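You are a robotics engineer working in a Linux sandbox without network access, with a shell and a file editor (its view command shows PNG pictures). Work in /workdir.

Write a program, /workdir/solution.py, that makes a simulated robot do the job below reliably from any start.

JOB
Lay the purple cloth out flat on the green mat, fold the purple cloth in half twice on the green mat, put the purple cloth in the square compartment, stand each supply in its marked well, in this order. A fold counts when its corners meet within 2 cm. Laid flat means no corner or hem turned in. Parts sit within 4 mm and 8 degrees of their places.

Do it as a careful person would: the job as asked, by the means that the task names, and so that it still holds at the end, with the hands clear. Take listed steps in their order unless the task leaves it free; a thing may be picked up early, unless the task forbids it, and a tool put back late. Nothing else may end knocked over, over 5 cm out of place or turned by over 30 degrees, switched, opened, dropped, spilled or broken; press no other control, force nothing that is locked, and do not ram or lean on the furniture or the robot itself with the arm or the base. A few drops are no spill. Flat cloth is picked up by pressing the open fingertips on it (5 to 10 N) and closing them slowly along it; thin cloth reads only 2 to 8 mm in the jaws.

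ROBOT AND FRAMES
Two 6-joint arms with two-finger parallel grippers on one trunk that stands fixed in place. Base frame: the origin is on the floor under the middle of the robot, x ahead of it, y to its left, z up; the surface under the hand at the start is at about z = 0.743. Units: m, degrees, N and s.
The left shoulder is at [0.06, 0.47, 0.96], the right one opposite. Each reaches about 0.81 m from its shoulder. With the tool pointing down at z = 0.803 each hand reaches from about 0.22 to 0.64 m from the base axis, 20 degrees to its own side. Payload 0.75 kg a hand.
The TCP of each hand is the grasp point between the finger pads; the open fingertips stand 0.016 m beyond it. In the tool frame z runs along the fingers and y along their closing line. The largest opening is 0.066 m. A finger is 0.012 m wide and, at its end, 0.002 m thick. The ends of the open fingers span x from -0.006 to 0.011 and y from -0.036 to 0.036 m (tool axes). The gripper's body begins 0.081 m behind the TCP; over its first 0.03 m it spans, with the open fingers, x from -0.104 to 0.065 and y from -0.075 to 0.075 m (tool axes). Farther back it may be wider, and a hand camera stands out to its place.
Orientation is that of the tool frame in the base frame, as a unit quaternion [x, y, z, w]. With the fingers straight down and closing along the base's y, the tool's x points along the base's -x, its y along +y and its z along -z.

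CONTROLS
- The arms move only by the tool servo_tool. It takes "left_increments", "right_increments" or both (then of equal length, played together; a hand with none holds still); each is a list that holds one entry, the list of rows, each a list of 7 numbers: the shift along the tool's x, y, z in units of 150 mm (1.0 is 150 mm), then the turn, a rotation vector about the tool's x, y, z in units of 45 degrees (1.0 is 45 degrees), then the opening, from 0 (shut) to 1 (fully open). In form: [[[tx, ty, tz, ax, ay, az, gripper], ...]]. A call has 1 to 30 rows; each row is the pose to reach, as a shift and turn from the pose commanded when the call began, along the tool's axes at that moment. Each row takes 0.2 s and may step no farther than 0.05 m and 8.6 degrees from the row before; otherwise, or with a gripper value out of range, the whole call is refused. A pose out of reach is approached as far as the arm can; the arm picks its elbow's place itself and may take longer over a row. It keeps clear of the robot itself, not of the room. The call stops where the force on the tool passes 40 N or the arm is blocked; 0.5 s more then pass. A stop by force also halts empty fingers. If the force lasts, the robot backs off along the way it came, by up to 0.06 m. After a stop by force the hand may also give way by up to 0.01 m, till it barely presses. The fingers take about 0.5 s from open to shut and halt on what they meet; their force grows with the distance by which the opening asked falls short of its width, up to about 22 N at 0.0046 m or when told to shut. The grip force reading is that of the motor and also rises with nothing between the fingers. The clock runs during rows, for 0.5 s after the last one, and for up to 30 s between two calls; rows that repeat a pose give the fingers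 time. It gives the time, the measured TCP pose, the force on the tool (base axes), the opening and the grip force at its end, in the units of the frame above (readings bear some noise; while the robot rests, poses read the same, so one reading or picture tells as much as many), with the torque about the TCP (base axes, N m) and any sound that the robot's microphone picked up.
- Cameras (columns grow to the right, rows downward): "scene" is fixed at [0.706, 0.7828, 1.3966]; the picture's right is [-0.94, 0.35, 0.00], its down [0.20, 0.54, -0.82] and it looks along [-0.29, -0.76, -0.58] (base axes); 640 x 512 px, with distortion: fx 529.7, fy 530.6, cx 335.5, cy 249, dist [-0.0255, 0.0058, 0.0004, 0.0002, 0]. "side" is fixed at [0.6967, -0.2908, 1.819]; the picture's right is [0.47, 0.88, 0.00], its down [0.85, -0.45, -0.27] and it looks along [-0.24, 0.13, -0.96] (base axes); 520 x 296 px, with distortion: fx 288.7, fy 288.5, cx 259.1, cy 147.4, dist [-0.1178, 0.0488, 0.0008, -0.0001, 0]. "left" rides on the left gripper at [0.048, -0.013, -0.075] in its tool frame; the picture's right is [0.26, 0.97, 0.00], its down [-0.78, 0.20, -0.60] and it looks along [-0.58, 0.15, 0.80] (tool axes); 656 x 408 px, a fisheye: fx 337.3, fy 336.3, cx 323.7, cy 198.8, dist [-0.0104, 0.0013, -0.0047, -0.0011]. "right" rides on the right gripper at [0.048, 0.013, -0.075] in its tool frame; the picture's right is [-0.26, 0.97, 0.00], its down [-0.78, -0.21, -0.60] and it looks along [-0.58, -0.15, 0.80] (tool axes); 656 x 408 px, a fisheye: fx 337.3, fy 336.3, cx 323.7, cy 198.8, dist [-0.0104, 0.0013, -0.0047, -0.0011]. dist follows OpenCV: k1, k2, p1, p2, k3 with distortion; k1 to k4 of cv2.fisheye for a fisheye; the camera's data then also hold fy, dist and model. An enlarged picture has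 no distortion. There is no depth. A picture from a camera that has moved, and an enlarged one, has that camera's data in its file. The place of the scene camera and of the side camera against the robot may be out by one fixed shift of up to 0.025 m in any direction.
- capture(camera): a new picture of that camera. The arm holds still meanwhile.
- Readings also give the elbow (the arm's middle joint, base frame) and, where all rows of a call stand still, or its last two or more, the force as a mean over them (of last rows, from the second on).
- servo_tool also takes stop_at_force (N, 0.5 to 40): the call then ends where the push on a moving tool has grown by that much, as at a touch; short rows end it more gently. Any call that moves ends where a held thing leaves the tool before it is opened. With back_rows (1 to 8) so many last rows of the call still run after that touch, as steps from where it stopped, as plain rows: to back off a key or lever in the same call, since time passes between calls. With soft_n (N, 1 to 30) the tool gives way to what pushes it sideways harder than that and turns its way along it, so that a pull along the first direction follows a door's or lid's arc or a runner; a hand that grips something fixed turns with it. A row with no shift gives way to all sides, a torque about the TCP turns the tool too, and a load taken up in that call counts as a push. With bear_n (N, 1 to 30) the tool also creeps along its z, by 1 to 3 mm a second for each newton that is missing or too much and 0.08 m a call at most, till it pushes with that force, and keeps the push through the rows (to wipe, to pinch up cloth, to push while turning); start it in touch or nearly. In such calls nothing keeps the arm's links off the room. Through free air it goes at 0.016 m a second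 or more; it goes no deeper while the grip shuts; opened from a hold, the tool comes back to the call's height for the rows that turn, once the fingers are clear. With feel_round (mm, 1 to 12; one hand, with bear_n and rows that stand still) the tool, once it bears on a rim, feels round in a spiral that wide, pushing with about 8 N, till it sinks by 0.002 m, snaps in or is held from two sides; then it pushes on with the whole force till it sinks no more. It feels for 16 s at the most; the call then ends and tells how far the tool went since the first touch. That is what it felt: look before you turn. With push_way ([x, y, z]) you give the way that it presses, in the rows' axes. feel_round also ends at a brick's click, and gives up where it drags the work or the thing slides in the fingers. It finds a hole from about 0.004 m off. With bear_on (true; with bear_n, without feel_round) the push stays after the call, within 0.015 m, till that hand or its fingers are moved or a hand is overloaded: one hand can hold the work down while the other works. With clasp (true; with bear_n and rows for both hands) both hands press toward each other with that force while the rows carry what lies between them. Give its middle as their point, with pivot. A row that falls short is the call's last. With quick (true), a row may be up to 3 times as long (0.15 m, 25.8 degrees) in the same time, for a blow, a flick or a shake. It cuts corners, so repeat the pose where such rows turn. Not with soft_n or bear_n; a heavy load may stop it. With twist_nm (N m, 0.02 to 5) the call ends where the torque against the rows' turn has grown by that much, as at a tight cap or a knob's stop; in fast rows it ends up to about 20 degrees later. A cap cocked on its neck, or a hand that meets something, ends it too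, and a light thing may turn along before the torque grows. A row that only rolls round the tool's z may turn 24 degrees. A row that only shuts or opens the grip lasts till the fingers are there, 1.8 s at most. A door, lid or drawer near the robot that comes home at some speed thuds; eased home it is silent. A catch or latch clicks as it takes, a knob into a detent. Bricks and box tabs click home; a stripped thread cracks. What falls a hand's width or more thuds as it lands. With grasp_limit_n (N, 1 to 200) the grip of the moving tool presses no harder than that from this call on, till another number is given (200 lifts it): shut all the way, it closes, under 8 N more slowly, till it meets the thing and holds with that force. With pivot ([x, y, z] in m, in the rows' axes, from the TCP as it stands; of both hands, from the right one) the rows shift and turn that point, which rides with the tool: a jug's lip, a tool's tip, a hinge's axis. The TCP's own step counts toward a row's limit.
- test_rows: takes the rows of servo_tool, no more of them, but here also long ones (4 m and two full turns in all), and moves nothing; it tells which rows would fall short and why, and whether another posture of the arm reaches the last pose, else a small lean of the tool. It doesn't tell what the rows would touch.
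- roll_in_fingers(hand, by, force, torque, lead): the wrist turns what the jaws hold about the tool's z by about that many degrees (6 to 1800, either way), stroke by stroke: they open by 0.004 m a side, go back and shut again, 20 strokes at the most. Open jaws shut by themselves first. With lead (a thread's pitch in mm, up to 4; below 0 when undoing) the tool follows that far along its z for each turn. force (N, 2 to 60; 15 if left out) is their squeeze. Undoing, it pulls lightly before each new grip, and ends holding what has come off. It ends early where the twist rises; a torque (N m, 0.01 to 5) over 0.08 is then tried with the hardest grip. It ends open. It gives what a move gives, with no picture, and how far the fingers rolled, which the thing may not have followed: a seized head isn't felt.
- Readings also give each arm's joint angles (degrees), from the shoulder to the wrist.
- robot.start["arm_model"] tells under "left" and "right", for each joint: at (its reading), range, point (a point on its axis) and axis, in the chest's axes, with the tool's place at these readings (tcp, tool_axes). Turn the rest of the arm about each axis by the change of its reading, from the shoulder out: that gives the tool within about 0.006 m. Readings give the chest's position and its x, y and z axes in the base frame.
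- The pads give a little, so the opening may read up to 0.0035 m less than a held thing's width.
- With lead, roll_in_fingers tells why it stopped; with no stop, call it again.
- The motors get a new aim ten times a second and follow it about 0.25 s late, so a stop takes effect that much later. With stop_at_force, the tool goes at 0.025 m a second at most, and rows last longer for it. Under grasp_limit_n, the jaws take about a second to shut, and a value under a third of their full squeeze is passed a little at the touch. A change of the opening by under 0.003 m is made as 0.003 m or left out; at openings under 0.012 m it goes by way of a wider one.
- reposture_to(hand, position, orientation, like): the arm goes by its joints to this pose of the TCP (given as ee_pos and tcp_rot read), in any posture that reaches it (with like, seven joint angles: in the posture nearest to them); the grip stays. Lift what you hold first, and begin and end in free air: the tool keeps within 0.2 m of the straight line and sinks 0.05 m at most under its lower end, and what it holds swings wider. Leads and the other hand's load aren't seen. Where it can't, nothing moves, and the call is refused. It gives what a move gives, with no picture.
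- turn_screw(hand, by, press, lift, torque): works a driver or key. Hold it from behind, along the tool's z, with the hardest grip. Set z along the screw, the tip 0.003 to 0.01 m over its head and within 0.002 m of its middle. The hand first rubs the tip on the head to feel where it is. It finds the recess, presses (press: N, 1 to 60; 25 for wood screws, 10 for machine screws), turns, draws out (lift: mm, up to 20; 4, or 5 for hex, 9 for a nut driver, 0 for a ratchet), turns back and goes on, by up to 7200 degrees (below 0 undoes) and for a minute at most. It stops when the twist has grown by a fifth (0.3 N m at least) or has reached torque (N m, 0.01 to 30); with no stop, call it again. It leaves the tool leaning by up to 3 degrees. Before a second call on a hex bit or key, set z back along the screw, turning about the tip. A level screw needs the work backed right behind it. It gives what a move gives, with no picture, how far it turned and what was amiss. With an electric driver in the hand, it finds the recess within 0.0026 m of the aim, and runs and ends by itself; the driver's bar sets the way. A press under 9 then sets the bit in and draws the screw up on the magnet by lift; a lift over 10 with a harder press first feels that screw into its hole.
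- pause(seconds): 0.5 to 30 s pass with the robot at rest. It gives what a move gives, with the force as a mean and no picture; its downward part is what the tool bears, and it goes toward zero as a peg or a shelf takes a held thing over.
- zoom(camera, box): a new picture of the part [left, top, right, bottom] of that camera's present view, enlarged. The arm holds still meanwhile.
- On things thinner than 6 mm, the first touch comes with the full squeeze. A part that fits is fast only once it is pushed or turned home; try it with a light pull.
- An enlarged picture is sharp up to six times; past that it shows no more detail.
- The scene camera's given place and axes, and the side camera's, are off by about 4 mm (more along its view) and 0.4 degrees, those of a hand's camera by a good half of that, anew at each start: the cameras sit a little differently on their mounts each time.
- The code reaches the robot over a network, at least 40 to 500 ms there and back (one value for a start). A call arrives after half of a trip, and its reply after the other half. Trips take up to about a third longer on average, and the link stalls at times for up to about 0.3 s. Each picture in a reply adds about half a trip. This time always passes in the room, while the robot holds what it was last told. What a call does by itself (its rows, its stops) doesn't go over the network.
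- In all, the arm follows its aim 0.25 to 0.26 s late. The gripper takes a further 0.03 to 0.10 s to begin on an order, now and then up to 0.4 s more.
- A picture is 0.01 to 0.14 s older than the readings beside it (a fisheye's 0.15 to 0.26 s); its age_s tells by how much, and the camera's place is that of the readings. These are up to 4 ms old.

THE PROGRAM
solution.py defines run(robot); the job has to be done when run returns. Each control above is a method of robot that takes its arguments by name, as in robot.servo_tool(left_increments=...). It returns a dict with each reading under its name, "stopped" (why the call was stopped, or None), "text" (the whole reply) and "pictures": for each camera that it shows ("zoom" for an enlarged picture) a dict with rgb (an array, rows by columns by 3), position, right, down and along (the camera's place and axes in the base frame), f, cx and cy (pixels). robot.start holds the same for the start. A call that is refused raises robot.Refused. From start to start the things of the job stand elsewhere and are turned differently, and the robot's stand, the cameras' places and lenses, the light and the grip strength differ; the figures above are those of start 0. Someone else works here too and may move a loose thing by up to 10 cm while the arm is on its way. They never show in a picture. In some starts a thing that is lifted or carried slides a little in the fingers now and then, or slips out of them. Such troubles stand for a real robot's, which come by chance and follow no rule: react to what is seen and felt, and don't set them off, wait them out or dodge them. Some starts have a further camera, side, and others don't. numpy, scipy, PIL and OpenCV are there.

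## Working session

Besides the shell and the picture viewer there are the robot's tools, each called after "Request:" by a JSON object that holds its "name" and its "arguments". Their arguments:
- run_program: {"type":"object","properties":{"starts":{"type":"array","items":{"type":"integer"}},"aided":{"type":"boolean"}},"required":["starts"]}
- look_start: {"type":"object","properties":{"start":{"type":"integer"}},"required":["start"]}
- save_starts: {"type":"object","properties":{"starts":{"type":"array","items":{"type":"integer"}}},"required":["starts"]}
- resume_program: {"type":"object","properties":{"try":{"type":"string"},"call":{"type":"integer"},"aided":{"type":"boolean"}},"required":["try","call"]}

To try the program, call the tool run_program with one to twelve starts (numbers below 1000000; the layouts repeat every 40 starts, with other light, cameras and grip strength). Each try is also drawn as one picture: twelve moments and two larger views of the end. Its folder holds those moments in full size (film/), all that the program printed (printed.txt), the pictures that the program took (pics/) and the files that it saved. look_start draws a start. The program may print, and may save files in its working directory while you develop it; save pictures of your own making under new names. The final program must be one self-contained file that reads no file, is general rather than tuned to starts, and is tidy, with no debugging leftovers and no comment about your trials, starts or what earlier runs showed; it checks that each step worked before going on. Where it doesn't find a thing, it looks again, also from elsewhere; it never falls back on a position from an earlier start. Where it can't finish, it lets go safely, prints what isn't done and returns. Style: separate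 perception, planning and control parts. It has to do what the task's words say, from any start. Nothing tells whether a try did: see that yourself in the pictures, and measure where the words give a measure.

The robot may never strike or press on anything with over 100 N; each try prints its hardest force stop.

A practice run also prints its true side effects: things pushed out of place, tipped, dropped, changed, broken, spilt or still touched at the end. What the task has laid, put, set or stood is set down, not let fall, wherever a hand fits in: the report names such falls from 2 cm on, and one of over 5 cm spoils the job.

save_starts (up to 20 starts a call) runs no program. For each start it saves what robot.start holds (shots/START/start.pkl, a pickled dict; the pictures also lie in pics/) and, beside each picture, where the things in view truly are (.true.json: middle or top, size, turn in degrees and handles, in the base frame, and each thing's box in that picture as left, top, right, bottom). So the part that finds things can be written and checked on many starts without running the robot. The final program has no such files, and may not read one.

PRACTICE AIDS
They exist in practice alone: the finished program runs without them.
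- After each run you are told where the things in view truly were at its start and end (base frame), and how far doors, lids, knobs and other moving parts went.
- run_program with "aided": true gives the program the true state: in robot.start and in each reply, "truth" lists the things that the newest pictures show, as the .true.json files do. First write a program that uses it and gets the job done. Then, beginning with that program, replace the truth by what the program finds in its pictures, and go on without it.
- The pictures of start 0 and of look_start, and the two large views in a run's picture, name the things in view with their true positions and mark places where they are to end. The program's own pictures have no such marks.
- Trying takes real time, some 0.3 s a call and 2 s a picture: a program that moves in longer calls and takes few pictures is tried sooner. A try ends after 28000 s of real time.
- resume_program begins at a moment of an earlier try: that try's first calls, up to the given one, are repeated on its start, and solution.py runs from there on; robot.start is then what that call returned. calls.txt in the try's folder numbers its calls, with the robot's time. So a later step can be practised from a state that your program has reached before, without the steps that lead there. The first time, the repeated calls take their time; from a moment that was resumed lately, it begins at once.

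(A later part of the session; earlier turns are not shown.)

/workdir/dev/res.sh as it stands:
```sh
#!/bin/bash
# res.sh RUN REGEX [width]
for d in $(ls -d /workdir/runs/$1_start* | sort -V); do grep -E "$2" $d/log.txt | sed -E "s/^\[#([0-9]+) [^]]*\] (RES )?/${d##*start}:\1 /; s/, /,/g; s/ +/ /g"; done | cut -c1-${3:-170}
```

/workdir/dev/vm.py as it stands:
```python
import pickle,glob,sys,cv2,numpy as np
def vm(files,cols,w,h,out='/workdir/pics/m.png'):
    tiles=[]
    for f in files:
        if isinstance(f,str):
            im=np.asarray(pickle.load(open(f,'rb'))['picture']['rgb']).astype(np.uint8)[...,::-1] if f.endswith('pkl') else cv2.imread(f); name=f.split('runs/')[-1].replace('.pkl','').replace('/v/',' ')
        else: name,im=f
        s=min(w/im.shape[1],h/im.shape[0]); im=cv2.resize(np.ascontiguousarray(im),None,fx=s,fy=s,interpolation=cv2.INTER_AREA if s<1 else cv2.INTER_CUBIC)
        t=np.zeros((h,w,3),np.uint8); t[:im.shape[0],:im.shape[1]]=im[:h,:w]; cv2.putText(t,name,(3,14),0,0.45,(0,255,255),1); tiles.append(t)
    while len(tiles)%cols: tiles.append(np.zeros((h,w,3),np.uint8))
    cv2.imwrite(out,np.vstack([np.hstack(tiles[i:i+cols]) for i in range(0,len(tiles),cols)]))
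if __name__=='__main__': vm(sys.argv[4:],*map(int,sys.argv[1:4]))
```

Request:
{"name": "run_program", "arguments": {"starts": [360,361,362,364,365,366,367,369,370,373,374,379], "aided": true}}

```text
start 360: the program ran to its end; ended at 464 s after 270 calls; force stops 0; side effects: kit crepe is still touched; picture: runs/052_start360/film.png
truly, at the start (base frame, m): purple cloth middle [0.605, 0.352, 0.762], its own corners [[0.504, 0.399, 0.741], [0.586, 0.323, 0.741], [0.605, 0.249, 0.741], [0.646, 0.43, 0.741]], 18% lying open; green mat top [0.525, -0.04, 0.743], turned -90.0 degrees; square compartment top [0.552, -0.395, 0.745], turned -90.0 degrees; small foam ball middle [0.478, 0.426, 0.762], turned 7.0 degrees; small glue pot middle [0.48, 0.291, 0.761], turned -96.0 degrees; blue pin tube middle [0.483, 0.227, 0.764], turned -100.0 degrees; red ribbon roll middle [0.353, 0.324, 0.755], turned 89.0 degrees; gold thread bobbin middle [0.35, 0.438, 0.76], turned -61.0 degrees; wooden kit case middle [0.51, -0.395, 0.752], turned -90.0 degrees
truly, at the end (base frame, m): purple cloth middle [0.447, -0.132, 0.756], its own corners [[0.615, -0.194, 0.77], [0.452, -0.14, 0.744], [0.36, -0.031, 0.745], [0.379, -0.053, 0.749]], 30% lying open; green mat top [0.525, -0.04, 0.743], turned -90.0 degrees; square compartment top [0.552, -0.395, 0.745], turned -90.0 degrees; small foam ball middle [0.478, 0.426, 0.762], turned 7.0 degrees; small glue pot middle [0.48, 0.291, 0.761], turned -96.0 degrees; blue pin tube middle [0.483, 0.227, 0.764], turned -100.0 degrees; red ribbon roll middle [0.353, 0.324, 0.755], turned 89.0 degrees; gold thread bobbin middle [0.35, 0.438, 0.76], turned -61.0 degrees; wooden kit case middle [0.51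, -0.395, 0.752], turned -90.0 degrees
Setback: the corners of the second fold do not meet.
TimeoutError: practice time limit

start 361: the program ran to its end; ended at 439 s after 281 calls; force stops 0; side effects: kit crepe is still touched; picture: runs/052_start361/film.png
truly, at the start (base frame, m): purple cloth middle [0.511, 0.307, 0.759], its own corners [[0.429, 0.35, 0.741], [0.479, 0.272, 0.741], [0.472, 0.205, 0.741], [0.633, 0.333, 0.743]], 22% lying open; green mat top [0.425, -0.04, 0.743], turned -90.0 degrees; square compartment top [0.452, -0.395, 0.745], turned -90.0 degrees; small foam ball middle [0.295, 0.341, 0.762], turned 97.0 degrees; small glue pot middle [0.466, 0.413, 0.761], turned -123.0 degrees; blue pin tube middle [0.356, 0.336, 0.764], turned 62.0 degrees; red ribbon roll middle [0.268, 0.268, 0.755], turned 174.0 degrees; gold thread bobbin middle [0.28, 0.205, 0.76], turned 173.0 degrees
truly, at the end (base frame, m): purple cloth middle [0.377, -0.038, 0.748], its own corners [[0.383, 0.058, 0.745], [0.457, 0.162, 0.752], [0.547, -0.154, 0.756], [0.271, -0.233, 0.744]], 74% lying open; green mat top [0.425, -0.04, 0.743], turned -90.0 degrees; square compartment top [0.452, -0.395, 0.745], turned -90.0 degrees; small foam ball middle [0.295, 0.341, 0.762], turned 97.0 degrees; small glue pot middle [0.466, 0.413, 0.761], turned -123.0 degrees; blue pin tube middle [0.356, 0.336, 0.764], turned 62.0 degrees; red ribbon roll middle [0.268, 0.268, 0.755], turned 174.0 degrees; gold thread bobbin middle [0.28, 0.205, 0.76], turned 173.0 degrees; wooden kit case middle [0.41, -0.395, 0.752], turned -90.0 degrees
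Setback: the corners of the second fold do not meet.
TimeoutError: practice time limit

start 362: the program ran to its end; ended at 479 s after 280 calls; force stops 0; side effects: none; picture: runs/052_start362/film.png
truly, at the start (base frame, m): purple cloth middle [0.493, 0.319, 0.762], its own corners [[0.431, 0.41, 0.741], [0.456, 0.295, 0.741], [0.454, 0.218, 0.741], [0.588, 0.375, 0.741]], 21% lying open; green mat top [0.425, -0.04, 0.743], turned -90.0 degrees; square compartment top [0.452, -0.395, 0.745], turned -90.0 degrees; small foam ball middle [0.318, 0.416, 0.762], turned -176.0 degrees; small glue pot middle [0.283, 0.287, 0.761], turned -179.0 degrees; blue pin tube middle [0.38, 0.317, 0.764], turned 25.0 degrees; red ribbon roll middle [0.393, 0.388, 0.755], turned -64.0 degrees; gold thread bobbin middle [0.263, 0.233, 0.76], turned 78.0 degrees
truly, at the end (base frame, m): purple cloth middle [0.391, -0.062, 0.746], its own corners [[0.309, -0.229, 0.747], [0.311, 0.101, 0.756], [0.312, 0.1, 0.753], [0.327, -0.232, 0.752]], 49% lying open; green mat top [0.425, -0.04, 0.743], turned -90.0 degrees; square compartment top [0.452, -0.395, 0.745], turned -90.0 degrees; small foam ball middle [0.318, 0.416, 0.762], turned -176.0 degrees; small glue pot middle [0.283, 0.287, 0.761], turned -179.0 degrees; blue pin tube middle [0.38, 0.317, 0.764], turned 25.0 degrees; red ribbon roll middle [0.393, 0.388, 0.755], turned -64.0 degrees; gold thread bobbin middle [0.263, 0.233, 0.76], turned 78.0 degrees; wooden kit case middle [0.41, -0.395, 0.752], turned -90.0 degrees
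TimeoutError: practice time limit

start 364: the program ran to its end; ended at 434 s after 276 calls; force stops 0; side effects: none; picture: runs/052_start364/film.png
truly, at the start (base frame, m): purple cloth middle [0.533, 0.323, 0.762], its own corners [[0.449, 0.377, 0.741], [0.502, 0.286, 0.741], [0.503, 0.214, 0.741], [0.653, 0.369, 0.743]], 21% lying open; green mat top [0.475, -0.04, 0.743], turned -90.0 degrees; square compartment top [0.502, -0.395, 0.745], turned -90.0 degrees; small foam ball middle [0.43, 0.313, 0.762], turned -84.0 degrees; small glue pot middle [0.328, 0.225, 0.761], turned -143.0 degrees; blue pin tube middle [0.412, 0.246, 0.764], turned 143.0 degrees; red ribbon roll middle [0.308, 0.42, 0.755], turned -12.0 degrees; gold thread bobbin middle [0.37, 0.315, 0.76], turned 8.0 degrees
truly, at the end (base frame, m): purple cloth middle [0.345, 0.005, 0.752], its own corners [[0.51, -0.086, 0.749], [0.354, 0.16, 0.746], [0.369, 0.096, 0.744], [0.289, -0.183, 0.744]], 57% lying open; green mat top [0.475, -0.04, 0.743], turned -90.0 degrees; square compartment top [0.502, -0.395, 0.745], turned -90.0 degrees; small foam ball middle [0.43, 0.313, 0.762], turned -84.0 degrees; small glue pot middle [0.328, 0.225, 0.761], turned -143.0 degrees; blue pin tube middle [0.412, 0.246, 0.764], turned 143.0 degrees; red ribbon roll middle [0.308, 0.42, 0.755], turned -12.0 degrees; gold thread bobbin middle [0.37, 0.315, 0.76], turned 8.0 degrees; wooden kit case middle [0.46, -0.395, 0.752], turned -90.0 degrees
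Setback: an arm cannot go on.
Setback: the corners of the second fold do not meet.
TimeoutError: practice time limit

start 365: the program ran to its end; ended at 463 s after 246 calls; force stops 0; side effects: kit crepe is still touched; picture: runs/052_start365/film.png
truly, at the start (base frame, m): purple cloth middle [0.469, 0.286, 0.763], its own corners [[0.389, 0.356, 0.741], [0.44, 0.255, 0.741], [0.431, 0.181, 0.741], [0.537, 0.352, 0.741]], 20% lying open; green mat top [0.375, -0.04, 0.743], turned -90.0 degrees; square compartment top [0.402, -0.395, 0.745], turned -90.0 degrees; small foam ball middle [0.405, 0.425, 0.762], turned 96.0 degrees; small glue pot middle [0.32, 0.236, 0.761], turned -145.0 degrees; blue pin tube middle [0.337, 0.332, 0.764], turned 37.0 degrees; red ribbon roll middle [0.239, 0.245, 0.755], turned -146.0 degrees; gold thread bobbin middle [0.234, 0.366, 0.76], turned 34.0 degrees
truly, at the end (base frame, m): purple cloth middle [0.359, -0.009, 0.746], its own corners [[0.241, -0.172, 0.758], [0.487, -0.126, 0.757], [0.518, 0.159, 0.754], [0.23, 0.129, 0.754]], 86% lying open; green mat top [0.375, -0.04, 0.743], turned -90.0 degrees; square compartment top [0.402, -0.395, 0.745], turned -90.0 degrees; small foam ball middle [0.405, 0.425, 0.762], turned 96.0 degrees; small glue pot middle [0.32, 0.236, 0.761], turned -145.0 degrees; blue pin tube middle [0.337, 0.332, 0.764], turned 37.0 degrees; red ribbon roll middle [0.239, 0.245, 0.755], turned -146.0 degrees; gold thread bobbin middle [0.234, 0.366, 0.76], turned 34.0 degrees; wooden kit case middle [0.36, -0.395, 0.752], turned -90.0 degrees
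Setback: the corners of the second fold do not meet.
TimeoutError: practice time limit

start 366: the program ran to its end; ended at 482 s after 297 calls; force stops 0; side effects: kit crepe is still touched; picture: runs/052_start366/film.png
truly, at the start (base frame, m): purple cloth middle [0.525, 0.302, 0.763], its own corners [[0.456, 0.383, 0.741], [0.485, 0.268, 0.741], [0.479, 0.192, 0.741], [0.649, 0.363, 0.742]], 26% lying open; green mat top [0.425, -0.04, 0.743], turned -90.0 degrees; square compartment top [0.452, -0.395, 0.745], turned -90.0 degrees; small foam ball middle [0.334, 0.355, 0.762], turned 18.0 degrees; small glue pot middle [0.307, 0.288, 0.761], turned 159.0 degrees; blue pin tube middle [0.347, 0.22, 0.764], turned -168.0 degrees; red ribbon roll middle [0.42, 0.46, 0.755], turned 156.0 degrees; gold thread bobbin middle [0.366, 0.291, 0.76], turned -18.0 degrees
truly, at the end (base frame, m): purple cloth middle [0.547, -0.175, 0.754], its own corners [[0.383, -0.051, 0.744], [0.604, -0.171, 0.777], [0.463, -0.271, 0.745], [0.606, -0.197, 0.771]], 31% lying open; green mat top [0.425, -0.04, 0.743], turned -90.0 degrees; square compartment top [0.452, -0.395, 0.745], turned -90.0 degrees; small foam ball middle [0.334, 0.355, 0.762], turned 18.0 degrees; small glue pot middle [0.307, 0.288, 0.761], turned 159.0 degrees; blue pin tube middle [0.347, 0.22, 0.764], turned -168.0 degrees; red ribbon roll middle [0.42, 0.46, 0.755], turned 156.0 degrees; gold thread bobbin middle [0.366, 0.291, 0.76], turned -18.0 degrees; wooden kit case middle [0.41, -0.395, 0.752], turned -90.0 degrees
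Setback: the corners of the second fold do not meet.
TimeoutError: practice time limit

start 367: the program ran to its end; ended at 427 s after 282 calls; force stops 1, the hardest at 40 N; side effects: kit crepe is still touched; picture: runs/052_start367/film.png
truly, at the start (base frame, m): purple cloth middle [0.509, 0.316, 0.761], its own corners [[0.458, 0.428, 0.752], [0.447, 0.271, 0.741], [0.455, 0.209, 0.741], [0.58, 0.387, 0.741]], 24% lying open; green mat top [0.425, -0.04, 0.743], turned -90.0 degrees; square compartment top [0.452, -0.395, 0.745], turned -90.0 degrees; small foam ball middle [0.267, 0.352, 0.762], turned 103.0 degrees; small glue pot middle [0.358, 0.309, 0.761], turned -131.0 degrees; blue pin tube middle [0.463, 0.388, 0.764], turned 133.0 degrees; red ribbon roll middle [0.384, 0.431, 0.755], turned -39.0 degrees; gold thread bobbin middle [0.351, 0.228, 0.76], turned -143.0 degrees
truly, at the end (base frame, m): purple cloth middle [0.537, -0.19, 0.754], its own corners [[0.491, -0.144, 0.757], [0.355, -0.213, 0.763], [0.436, -0.191, 0.755], [0.628, -0.148, 0.744]], 28% lying open; green mat top [0.425, -0.04, 0.743], turned -90.0 degrees; square compartment top [0.452, -0.395, 0.745], turned -90.0 degrees; small foam ball middle [0.267, 0.352, 0.762], turned 103.0 degrees; small glue pot middle [0.358, 0.309, 0.761], turned -131.0 degrees; blue pin tube middle [0.463, 0.388, 0.764], turned 133.0 degrees; red ribbon roll middle [0.384, 0.431, 0.755], turned -39.0 degrees; gold thread bobbin middle [0.351, 0.228, 0.76], turned -143.0 degrees; wooden kit case middle [0.41, -0.395, 0.752], turned -90.0 degrees
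Setback: the corners of the second fold do not meet.
Setback: an arm met an obstacle.
TimeoutError: practice time limit

start 369: the program ran to its end; ended at 446 s after 259 calls; force stops 0; side effects: kit crepe is still touched; picture: runs/052_start369/film.png
truly, at the start (base frame, m): purple cloth middle [0.543, 0.315, 0.764], its own corners [[0.48, 0.409, 0.741], [0.48, 0.29, 0.741], [0.474, 0.235, 0.743], [0.617, 0.385, 0.747]], 20% lying open; green mat top [0.425, -0.04, 0.743], turned -90.0 degrees; square compartment top [0.452, -0.395, 0.745], turned -90.0 degrees; small foam ball middle [0.387, 0.381, 0.762], turned -85.0 degrees; small glue pot middle [0.262, 0.223, 0.761], turned 121.0 degrees; blue pin tube middle [0.279, 0.403, 0.764], turned -134.0 degrees; red ribbon roll middle [0.391, 0.236, 0.755], turned 4.0 degrees; gold thread bobbin middle [0.299, 0.287, 0.76], turned -27.0 degrees
truly, at the end (base frame, m): purple cloth middle [0.714, -0.003, 1.05], its own corners [[0.723, -0.051, 0.889], [0.714, 0.165, 1.027], [0.739, 0.052, 0.944], [0.729, -0.218, 1.077]], 17% lying open; green mat top [0.425, -0.04, 0.743], turned -90.0 degrees; square compartment top [0.452, -0.395, 0.745], turned -90.0 degrees; small foam ball middle [0.387, 0.381, 0.762], turned -85.0 degrees; small glue pot middle [0.262, 0.223, 0.761], turned 121.0 degrees; blue pin tube middle [0.279, 0.403, 0.764], turned -134.0 degrees; red ribbon roll middle [0.391, 0.236, 0.755], turned 4.0 degrees; gold thread bobbin middle [0.299, 0.287, 0.76], turned -27.0 degrees
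Setback: the corners of the second fold do not meet.
TimeoutError: practice time limit

start 370: the program ran to its end; ended at 456 s after 287 calls; force stops 0; side effects: kit crepe is still touched; picture: runs/052_start370/film.png
truly, at the start (base frame, m): purple cloth middle [0.503, 0.325, 0.763], its own corners [[0.413, 0.382, 0.741], [0.475, 0.288, 0.741], [0.489, 0.21, 0.741], [0.575, 0.387, 0.741]], 20% lying open; green mat top [0.425, -0.04, 0.743], turned -90.0 degrees; square compartment top [0.452, -0.395, 0.745], turned -90.0 degrees; small foam ball middle [0.294, 0.489, 0.762], turned -121.0 degrees; small glue pot middle [0.397, 0.433, 0.761], turned 137.0 degrees; blue pin tube middle [0.301, 0.234, 0.764], turned -55.0 degrees; red ribbon roll middle [0.364, 0.298, 0.755], turned 152.0 degrees; gold thread bobbin middle [0.402, 0.219, 0.76], turned 17.0 degrees; wooden kit case middle [0.41, -0.395, 0.752], turned -90.0 degrees
truly, at the end (base frame, m): purple cloth middle [0.706, 0.015, 0.946], its own corners [[0.664, 0.095, 0.762], [0.691, 0.075, 0.993], [0.692, -0.128, 1.11], [0.735, -0.109, 0.798]], 14% lying open; green mat top [0.425, -0.04, 0.743], turned -90.0 degrees; square compartment top [0.452, -0.395, 0.745], turned -90.0 degrees; small foam ball middle [0.294, 0.489, 0.762], turned -121.0 degrees; small glue pot middle [0.397, 0.433, 0.761], turned 137.0 degrees; blue pin tube middle [0.301, 0.234, 0.764], turned -55.0 degrees; red ribbon roll middle [0.364, 0.298, 0.755], turned 152.0 degrees; gold thread bobbin middle [0.402, 0.219, 0.76], turned 17.0 degrees
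Setback: the corners of the second fold do not meet.
TimeoutError: practice time limit

start 373: the program ran to its end; ended at 470 s after 284 calls; force stops 0; side effects: kit crepe is still touched; picture: runs/052_start373/film.png
truly, at the start (base frame, m): purple cloth middle [0.631, 0.321, 0.764], its own corners [[0.537, 0.343, 0.741], [0.603, 0.273, 0.741], [0.602, 0.213, 0.741], [0.624, 0.372, 0.797]], 21% lying open; green mat top [0.525, -0.04, 0.743], turned -90.0 degrees; square compartment top [0.552, -0.395, 0.745], turned -90.0 degrees; small foam ball middle [0.424, 0.265, 0.762], turned -153.0 degrees; small glue pot middle [0.358, 0.413, 0.761], turned -144.0 degrees; blue pin tube middle [0.356, 0.215, 0.764], turned -71.0 degrees; red ribbon roll middle [0.538, 0.43, 0.755], turned 133.0 degrees; gold thread bobbin middle [0.459, 0.326, 0.76], turned -76.0 degrees
truly, at the end (base frame, m): purple cloth middle [0.428, -0.052, 0.753], its own corners [[0.332, -0.229, 0.744], [0.55, -0.053, 0.745], [0.349, 0.142, 0.744], [0.549, -0.062, 0.744]], 36% lying open; green mat top [0.525, -0.04, 0.743], turned -90.0 degrees; square compartment top [0.552, -0.395, 0.745], turned -90.0 degrees; small foam ball middle [0.424, 0.265, 0.762], turned -153.0 degrees; small glue pot middle [0.358, 0.413, 0.761], turned -144.0 degrees; blue pin tube middle [0.356, 0.215, 0.764], turned -71.0 degrees; red ribbon roll middle [0.538, 0.43, 0.755], turned 133.0 degrees; gold thread bobbin middle [0.459, 0.326, 0.76], turned -76.0 degrees; wooden kit case middle [0.51, -0.395, 0.752], turned -90.0 degrees
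Setback: the corners of the second fold do not meet.
TimeoutError: practice time limit

start 374: the program ran to its end; ended at 475 s after 236 calls; force stops 0; side effects: kit crepe is still touched; picture: runs/052_start374/film.png
truly, at the start (base frame, m): purple cloth middle [0.535, 0.339, 0.762], its own corners [[0.461, 0.414, 0.741], [0.474, 0.298, 0.741], [0.497, 0.214, 0.745], [0.599, 0.393, 0.742]], 23% lying open; green mat top [0.425, -0.04, 0.743], turned -90.0 degrees; square compartment top [0.452, -0.395, 0.745], turned -90.0 degrees; small foam ball middle [0.349, 0.399, 0.762], turned -124.0 degrees; small glue pot middle [0.301, 0.244, 0.761], turned -148.0 degrees; blue pin tube middle [0.358, 0.304, 0.764], turned -113.0 degrees; red ribbon roll middle [0.257, 0.307, 0.755], turned -28.0 degrees; gold thread bobbin middle [0.402, 0.229, 0.76], turned 111.0 degrees; wooden kit case middle [0.41, -0.395, 0.752], turned -90.0 degrees
truly, at the end (base frame, m): purple cloth middle [0.451, -0.149, 0.753], its own corners [[0.355, -0.151, 0.75], [0.626, -0.234, 0.761], [0.36, -0.168, 0.758], [0.33, -0.05, 0.744]], 44% lying open; green mat top [0.425, -0.04, 0.743], turned -90.0 degrees; square compartment top [0.452, -0.395, 0.745], turned -90.0 degrees; small foam ball middle [0.349, 0.399, 0.762], turned -124.0 degrees; small glue pot middle [0.301, 0.244, 0.761], turned -148.0 degrees; blue pin tube middle [0.358, 0.304, 0.764], turned -113.0 degrees; red ribbon roll middle [0.257, 0.307, 0.755], turned -28.0 degrees; gold thread bobbin middle [0.402, 0.229, 0.76], turned 111.0 degrees; wooden kit case middle [0.41, -0.395, 0.752], turned -90.0 degrees
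Setback: the corners of the second fold do not meet.
TimeoutError: practice time limit

start 379: the program ran to its end; ended at 464 s after 294 calls; force stops 0; side effects: kit crepe is still touched; picture: runs/052_start379/film.png
truly, at the start (base frame, m): purple cloth middle [0.547, 0.303, 0.761], its own corners [[0.446, 0.352, 0.741], [0.515, 0.26, 0.741], [0.519, 0.199, 0.741], [0.618, 0.382, 0.741]], 21% lying open; green mat top [0.425, -0.04, 0.743], turned -90.0 degrees; square compartment top [0.452, -0.395, 0.745], turned -90.0 degrees; small foam ball middle [0.409, 0.439, 0.762], turned -154.0 degrees; small glue pot middle [0.288, 0.367, 0.761], turned 132.0 degrees; blue pin tube middle [0.323, 0.223, 0.764], turned -137.0 degrees; red ribbon roll middle [0.298, 0.289, 0.755], turned -151.0 degrees; gold thread bobbin middle [0.378, 0.272, 0.76], turned -136.0 degrees
truly, at the end (base frame, m): purple cloth middle [0.451, -0.014, 0.745], its own corners [[0.613, -0.181, 0.747], [0.283, -0.166, 0.757], [0.294, 0.162, 0.747], [0.619, 0.133, 0.753]], 96% lying open; green mat top [0.425, -0.04, 0.743], turned -90.0 degrees; square compartment top [0.452, -0.395, 0.745], turned -90.0 degrees; small foam ball middle [0.409, 0.439, 0.762], turned -154.0 degrees; small glue pot middle [0.288, 0.367, 0.761], turned 132.0 degrees; blue pin tube middle [0.323, 0.223, 0.764], turned -137.0 degrees; red ribbon roll middle [0.298, 0.289, 0.755], turned -151.0 degrees; gold thread bobbin middle [0.378, 0.272, 0.76], turned -136.0 degrees; wooden kit case middle [0.41, -0.395, 0.752], turned -90.0 degrees
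Setback: the corners of the second fold do not meet.
TimeoutError: practice time limit
```

```bash
cd /workdir/dev; ./res.sh 052 "released|before|rucked|shut2|hang2|seen|evened|STOWED|SETBACK|RES box|unpinch" 160
```

```text
360:209 released [[1,-4,4,1],[5,-11,20,1]]
360:213 before [65.0,65.0] z [8,17] along [-183,-179,155,145] lat [57,59,95,89] up [-9,-12,-12,7]
360:221 rucked [55.9,56.2] z [6,3] along [-165,-161,163,152] lat [84,85,79,74] up [0,-4,-4,15]
360:231 shut2 [3.0,2.7] z [6,3] along [-138,-146,149,135] lat [89,84,73,72] up [-1,-4,-4,13]
360:234 hang2 [3.0,2.7] z [196,200] along [-26,0,13,33] lat [78,61,59,67] up [-144,-162,-161,-134]
360:242 seen 24 [14,-1] 0.97 [177,170,168,179] [[14,9,8,4],[3,2,3,2]]
360:243 evened 22 [[6,10,8],[-9,-6,1],[-6,-8,1],[10,4,1]]
360:258 SETBACK the corners of the second fold do not meet ['fold_twice','check_corners']
361:116 released [[-1,2,4,1],[0,5,9,1]]
361:120 before [65.4,65.2] z [15,19] along [-177,-179,153,158] lat [66,65,99,99] up [-13,-16,-16,-8]
361:127 rucked [58.0,57.5] z [6,3] along [-160,-163,161,166] lat [88,86,84,85] up [0,-3,-3,4]
361:135 shut2 [8.8,3.1] z [5,3] along [-140,-144,140,143] lat [85,82,81,82] up [0,-3,-3,5]
361:138 hang2 [8.5,3.1] z [182,174] along [-12,-1,-1,31] lat [87,79,88,89] up [-138,-153,-133,-136]
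361:144 seen 21 [20,5] 0.98 [171,165,169,185] [[19,1,3,3],[6,3,2,4]]
361:145 evened 36 [[0,3,6],[-18,-16,1],[11,5,5],[8,7,3]]
361:181 box -1
361:181 seen 26 [25,6] 0.99 [175,165,167,179] [[5,6,7,15],[2,3,2,7]]
361:182 evened 29 [[10,4,10],[-11,-15,12],[2,5,6],[-1,6,5]]
361:191 SETBACK the corners of the second fold do not meet ['stow_cloth','stow_cloth','check_corners']
364:72 SETBACK an arm cannot go on ['unfold','pick_up','nip_edge','touch','follow','send']
364:164 released [[-1,8,9,1],[1,1,9,1]]
364:168 before [64.9,64.9] z [29,34] along [-166,-174,164,165] lat [82,81,90,89] up [-22,-30,-30,-22]
364:178 rucked [58.0,57.8] z [6,2] along [-159,-167,161,162] lat [85,84,87,86] up [4,-3,-3,4]
364:190 shut2 [4.0,3.2] z [6,1] along [-135,-144,139,138] lat [84,82,85,86] up [4,-3,-3,4]
364:193 hang2 [4.0,3.2] z [178,178] along [-26,6,5,17] lat [73,70,79,84] up [-129,-156,-145,-139]
364:199 seen 14 [13,0] 0.97 [170,168,172,177] [[13,4,5,3],[2,2,2,2]]
364:200 evened 22 [[4,4,12],[-11,-8,2],[1,0,3],[6,5,1]]
364:236 box -2
364:236 seen 21 [20,2] 0.98 [172,168,165,178] [[5,4,4,11],[3,3,3,2]]
364:237 evened 26 [[13,4,13],[-9,-7,6],[-3,0,7],[-2,2,3]]
364:238 STOWED
364:240 seen 21 [20,2] 0.97 [172,168,165,178] [[5,4,4,11],[3,3,3,2]]
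364:241 evened 26 [[13,4,13],[-9,-7,6],[-3,0,7],[-2,2,3]]
364:253 SETBACK the corners of the second fold do not meet ['stow_cloth','check_corners']
365:116 released [[0,10,5,1],[-3,3,6,1]]
365:120 before [65.3,65.3] z [24,34] along [-165,-175,161,164] lat [82,82,88,91] up [-24,-28,-28,-23]
365:128 rucked [58.1,58.1] z [5,5] along [-151,-161,160,163] lat [85,85,82,85] up [0,-4,-4,1]
365:135 shut2 [4.4,4.4] z [4,2] along [-135,-154,139,139] lat [74,70,85,88] up [2,-2,-2,3]
365:138 hang2 [4.2,4.0] z [180,182] along [-19,-7,-4,19] lat [80,54,81,81] up [-135,-171,-143,-143]
365:144 seen 1000 [30,7] 0.97 [175,164,168,201] [[30,3,7,5],[12,3,2,15]]
365:145 evened 49 [[6,5,6],[-27,-19,1],[7,4,3],[13,9,1]]
365:160 SETBACK the corners of the second fold do not meet ['fold_twice','check_corners']
366:195 released [[2,-3,3,1],[6,-14,23,2]]
366:199 before [64.9,65.3] z [27,32] along [-174,-171,167,153] lat [80,82,88,82] up [-27,-29,-28,-7]
366:207 rucked [55.5,55.4] z [6,2] along [-164,-160,165,150] lat [82,83,81,75] up [0,-3,-2,19]
366:215 shut2 [4.2,5.2] z [5,1] along [-138,-138,146,132] lat [86,87,76,71] up [1,-2,-2,20]
366:218 hang2 [4.0,5.1] z [184,186] along [-16,1,4,29] lat [83,74,64,68] up [-141,-138,-159,-135]
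366:224 seen 24 [13,0] 0.98 [178,158,172,178] [[13,4,5,3],[3,2,3,2]]
366:225 evened 20 [[2,6,8],[4,4,1],[-10,-10,5],[5,1,1]]
366:259 box -1
366:259 seen 32 [24,2] 0.98 [179,164,166,182] [[3,7,4,19],[2,5,5,3]]
366:260 evened 29 [[9,7,9],[9,5,3],[-13,-10,17],[-5,-1,3]]
366:272 SETBACK the corners of the second fold do not meet ['stow_cloth','stow_cloth','check_corners']
367:141 released [[2,5,11,1],[-3,1,3,1]]
367:145 before [64.4,65.0] z [27,35] along [-168,-174,165,166] lat [79,81,84,87] up [-20,-30,-30,-28]
367:154 rucked [57.8,58.1] z [6,2] along [-158,-163,165,166] lat [90,91,80,82] up [7,-3,-3,-1]
367:163 shut2 [4.0,4.0] z [6,2] along [-131,-136,142,143] lat [92,94,81,82] up [6,-3,-3,-1]
367:166 hang2 [4.0,4.0] z [184,185] along [-18,3,6,7] lat [79,80,74,79] up [-139,-146,-147,-146]
367:172 seen 12 [2,1] 0.98 [174,167,169,171] [[3,8,4,3],[2,2,3,2]]
367:173 evened 16 [[2,4,13],[-2,4,1],[-2,-7,2],[3,0,1]]
367:212 box -11
367:212 seen 21 [20,2] 0.98 [172,169,165,176] [[3,8,7,4],[2,5,2,2]]
367:213 evened 28 [[18,2,16],[-2,3,6],[-8,-5,5],[-7,1,3]]
367:214 STOWED
367:216 seen 21 [20,2] 0.98 [173,170,164,176] [[3,8,6,5],[2,5,2,2]]
367:217 evened 28 [[18,2,16],[-2,3,6],[-8,-5,5],[-7,1,3]]
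367:229 SETBACK the corners of the second fold do not meet ['stow_cloth','check_corners']
367:242 SETBACK an arm met an obstacle ['unfold','pick_up','nip_edge','stroke','work','send','rows_played']
369:118 released [[18,-4,3,1],[-4,-8,9,10]]
369:122 before [65.1,65.1] z [10,23] along [-179,-176,157,149] lat [51,69,87,90] up [-14,-16,-7,-8]
369:129 rucked [55.8,55.8] z [5,3] along [-162,-157,161,154] lat [68,86,73,76] up [-1,-3,6,5]
369:137 shut2 [4.3,3.1] z [7,10] along [-125,-115,145,135] lat [86,103,69,75] up [-7,-8,1,0]
369:140 hang2 [4.3,3.1] z [198,201] along [-27,6,29,33] lat [71,87,68,74] up [-136,-128,-136,-131]
369:148 seen 16 [-1,15] 0.98 [180,167,171,170] [[13,7,10,10],[2,3,4,3]]
369:149 evened 19 [[-3,-5,9],[4,11,1],[-3,-6,1],[2,0,1]]
369:181 box -8
369:181 seen 31 [28,7] 0.98 [178,164,164,178] [[3,6,10,14],[2,4,4,3]]
369:182 evened 35 [[21,4,9],[3,9,3],[-11,-7,5],[-12,-5,3]]
369:192 SETBACK the corners of the second fold do not meet ['stow_cloth','stow_cloth','check_corners']
370:213 released [[-3,2,8,1],[1,1,6,5]]
370:217 before [65.3,64.9] z [32,28] along [-165,-167,167,168] lat [89,86,86,85] up [-22,-29,-25,-24]
370:227 rucked [57.5,57.8] z [6,2] along [-157,-159,159,160] lat [92,90,84,84] up [4,-3,1,2]
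370:234 shut2 [3.7,3.4] z [6,2] along [-137,-146,139,138] lat [84,80,81,81] up [5,-2,0,2]
370:237 hang2 [3.7,3.4] z [183,182] along [-3,1,10,13] lat [83,56,79,85] up [-136,-167,-140,-133]
370:243 seen 1000 [30,7] 0.98 [175,164,167,200] [[27,2,3,4],[11,3,2,11]]
370:244 evened 40 [[4,6,12],[-20,-18,1],[5,5,3],[11,8,2]]
370:255 SETBACK the corners of the second fold do not meet ['fold_twice','check_corners']
373:150 released [[-1,-5,4,1],[2,-6,15,3]]
373:154 before [65.2,65.2] z [14,19] along [-177,-172,163,157] lat [70,70,90,87] up [-12,-15,-13,-1]
373:162 rucked [57.8,57.3] z [7,2] along [-163,-158,166,161] lat [88,87,77,75] up [0,-3,-1,12]
373:170 shut2 [3.4,3.9] z [7,2] along [-140,-136,144,139] lat [86,84,77,74] up [0,-3,-1,12]
373:173 hang2 [3.4,3.7] z [183,184] along [-17,-8,12,26] lat [82,78,64,70] up [-144,-142,-160,-140]
373:179 seen 16 [8,1] 0.96 [175,168,165,172] [[10,2,5,1],[3,2,2,2]]
373:180 evened 19 [[0,5,7],[2,2,3],[-9,-9,1],[6,2,1]]
373:215 box -2
373:215 seen 26 [21,2] 0.97 [177,167,161,177] [[1,3,2,16],[2,2,4,5]]
373:216 evened 28 [[7,9,10],[8,4,8],[-12,-11,7],[-3,-1,3]]
373:217 STOWED
373:219 seen 26 [21,1] 0.97 [176,167,161,176] [[1,3,2,16],[2,2,3,4]]
373:220 evened 28 [[7,9,10],[8,4,8],[-12,-11,7],[-3,-1,3]]
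373:232 SETBACK the corners of the second fold do not meet ['stow_cloth','check_corners']
374:176 released [[13,13,19,1],[2,4,4,1]]
374:180 before [65.1,64.8] z [25,29] along [-159,-173,162,166] lat [68,81,91,89] up [-8,-26,-26,-23]
374:187 rucked [57.3,57.7] z [4,3] along [-148,-161,160,164] lat [71,84,83,81] up [15,-3,-3,0]
374:196 shut2 [3.4,4.7] z [6,5] along [-123,-146,141,142] lat [73,83,80,80] up [14,-4,-4,-1]
374:199 hang2 [3.4,4.7] z [198,199] along [-30,-1,-1,19] lat [67,58,74,79] up [-129,-167,-137,-141]
374:207 seen 1000 [26,14] 0.97 [182,158,168,195] [[27,3,6,8],[9,3,3,13]]
374:208 evened 42 [[13,-8,21],[-24,-12,1],[6,7,13],[6,13,4]]
374:220 SETBACK the corners of the second fold do not meet ['fold_twice','check_corners']
379:172 released [[-1,-5,3,1],[5,-10,20,1]]
379:176 before [64.8,65.4] z [15,22] along [-178,-173,162,152] lat [74,73,91,86] up [-15,-17,-17,2]
379:184 rucked [57.7,55.8] z [5,2] along [-164,-159,165,156] lat [93,92,84,77] up [0,-2,-2,18]
379:191 shut2 [4.0,4.3] z [5,1] along [-140,-138,141,133] lat [90,89,88,83] up [0,-2,-1,15]
379:194 hang2 [4.0,4.3] z [181,181] along [-18,1,3,36] lat [89,81,84,76] up [-141,-143,-145,-129]
379:200 seen 4 [1,3] 0.97 [171,158,166,168] [[4,3,3,5],[2,2,2,2]]
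379:201 evened 13 [[-2,2,7],[-2,-1,3],[-4,-3,1],[8,3,1]]
379:235 box -9
379:235 seen 28 [26,3] 0.97 [175,172,160,178] [[3,3,1,11],[1,4,7,2]]
379:236 evened 30 [[18,9,13],[-3,-5,8],[-7,-2,6],[-7,-1,3]]
379:248 SETBACK the corners of the second fold do not meet ['stow_cloth','stow_cloth','check_corners']
```

```bash
cd /workdir/dev; ./res.sh 052 "evened|left over|RES slid|dragged|'r', [0-9.]+, 3[0-9]," 140 | grep -E "^(361|364|366|367|369|373|379)" | grep -v "'l'"; ls ../runs/052_start379/*.png | xargs -n1 basename | tr '\n' ' '
```

```text
361:145 evened 36 [[0,3,6],[-18,-16,1],[11,5,5],[8,7,3]]
361:148 left over -91 [-94,14] [171,165,169,185]
361:154 slid -91 [-8. -2. 14.] [-3,6,3] 0.1
361:157 left over -1 [-7,2] [164,168,186,175]
361:158 slid 36 [[0,3,7],[-18,-16,1],[10,6,5],[7,8,3]]
361:167 nipped [('r',8.1,31,0)]
361:169 dragged 29 [[9,4,11],[-11,-16,15],[2,5,6],[-1,5,5]]
361:182 evened 29 [[10,4,10],[-11,-15,12],[2,5,6],[-1,6,5]]
364:200 evened 22 [[4,4,12],[-11,-8,2],[1,0,3],[6,5,1]]
364:203 left over -90 [-125,15] [170,168,172,177]
364:209 slid -90 [-11. -4. 14.] [-4,6,3] 0.2
364:212 left over -1 [-8,5] [168,171,176,169]
364:213 slid 22 [[5,4,12],[-11,-8,2],[1,0,3],[6,5,1]]
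364:222 nipped [('r',8.0,31,0)]
364:224 dragged 26 [[14,4,13],[-9,-7,6],[-2,0,7],[-2,2,3]]
364:237 evened 26 [[13,4,13],[-9,-7,6],[-3,0,7],[-2,2,3]]
364:241 evened 26 [[13,4,13],[-9,-7,6],[-3,0,7],[-2,2,3]]
366:225 evened 20 [[2,6,8],[4,4,1],[-10,-10,5],[5,1,1]]
366:228 left over -92 [-82,15] [178,158,172,178]
366:233 slid -92 [-8. -3. 10.] [-3,3,2] 0.1
366:236 left over -1 [-7,3] [159,171,175,179]
366:237 slid 21 [[3,6,7],[4,4,1],[-10,-10,5],[5,1,1]]
366:245 nipped [('r',7.4,31,0)]
366:247 dragged 30 [[9,7,9],[9,5,3],[-13,-10,19],[-5,-1,3]]
366:260 evened 29 [[9,7,9],[9,5,3],[-13,-10,17],[-5,-1,3]]
367:173 evened 16 [[2,4,13],[-2,4,1],[-2,-7,2],[3,0,1]]
367:176 left over -88 [-73,16] [174,167,169,171]
367:182 slid -88 [-7. -3. 12.] [-4,4,3] 0.5
367:185 left over -2 [-8,2] [167,170,170,177]
367:186 slid 17 [[2,4,13],[-3,4,1],[-2,-8,2],[3,0,1]]
367:198 nipped [('r',7.6,31,0)]
367:200 dragged 23 [[13,4,16],[-4,4,5],[-5,-6,5],[-5,-1,3]]
367:213 evened 28 [[18,2,16],[-2,3,6],[-8,-5,5],[-7,1,3]]
367:217 evened 28 [[18,2,16],[-2,3,6],[-8,-5,5],[-7,1,3]]
369:149 evened 19 [[-3,-5,9],[4,11,1],[-3,-6,1],[2,0,1]]
369:152 left over -83 [-69,17] [180,167,171,170]
369:157 slid -83 [-6. -2. 10.] [-1,4,3] 0.1
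369:160 left over -1 [-2,1] [164,171,171,183]
369:161 slid 19 [[-3,-5,10],[5,10,1],[-4,-6,1],[1,-1,1]]
369:168 nipped [('r',7.0,31,0)]
369:170 dragged 24 [[14,2,9],[2,10,3],[-7,-8,5],[-8,-6,3]]
369:182 evened 35 [[21,4,9],[3,9,3],[-11,-7,5],[-12,-5,3]]
373:180 evened 19 [[0,5,7],[2,2,3],[-9,-9,1],[6,2,1]]
373:183 left over -90 [-120,14] [175,168,165,172]
373:188 slid -90 [-13. -5. 15.] [-5,5,3] 0.0
373:191 left over -2 [-6,4] [163,167,175,175]
373:192 slid 19 [[1,6,6],[2,2,3],[-10,-9,1],[6,1,1]]
373:201 nipped [('r',7.2,31,0)]
373:203 dragged 27 [[7,9,11],[7,4,8],[-11,-11,9],[-3,0,3]]
373:216 evened 28 [[7,9,10],[8,4,8],[-12,-11,7],[-3,-1,3]]
373:220 evened 28 [[7,9,10],[8,4,8],[-12,-11,7],[-3,-1,3]]
379:201 evened 13 [[-2,2,7],[-2,-1,3],[-4,-3,1],[8,3,1]]
379:204 left over -90 [-86,15] [171,158,166,168]
379:209 slid -90 [-7. -4. 9.] [-2,3,3] -0.3
379:212 left over -1 [-1,3] [156,167,169,170]
379:213 slid 13 [[-2,2,8],[-2,-1,3],[-3,-3,2],[8,3,1]]
379:221 nipped [('r',7.7,31,0)]
379:223 dragged 24 [[13,9,14],[-3,-2,8],[-5,-3,6],[-5,-3,3]]
379:236 evened 30 [[18,9,13],[-3,-5,8],[-7,-2,6],[-7,-1,3]]
d_026_heap.png d_046_trail.png d_062_skew.png d_077_trail.png d_090_skew.png d_107_hem.png d_123_smooth0.png d_130_smooth1.png d_151_flat.png d_171_F1.png d_192_s.png d_200_F2.png d_202_even.png d_204_slid.png d_212_slid.png d_226_rel.png d_235_box.png d_237_even.png d_254_hem.png d_270_hem.png d_288_smooth0.png film.png 
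```

```bash
cd /workdir/dev; python3 vm.py 4 400 320 $(for s in 379 367 369 373; do ls ../runs/052_start$s/d_*_even.png | head -1; ls ../runs/052_start$s/d_*_rel.png; ls ../runs/052_start$s/d_*_even.png | sed -n 2p;  ls ../runs/052_start$s/d_*_box.png; done)
```

```text
(no output)
```

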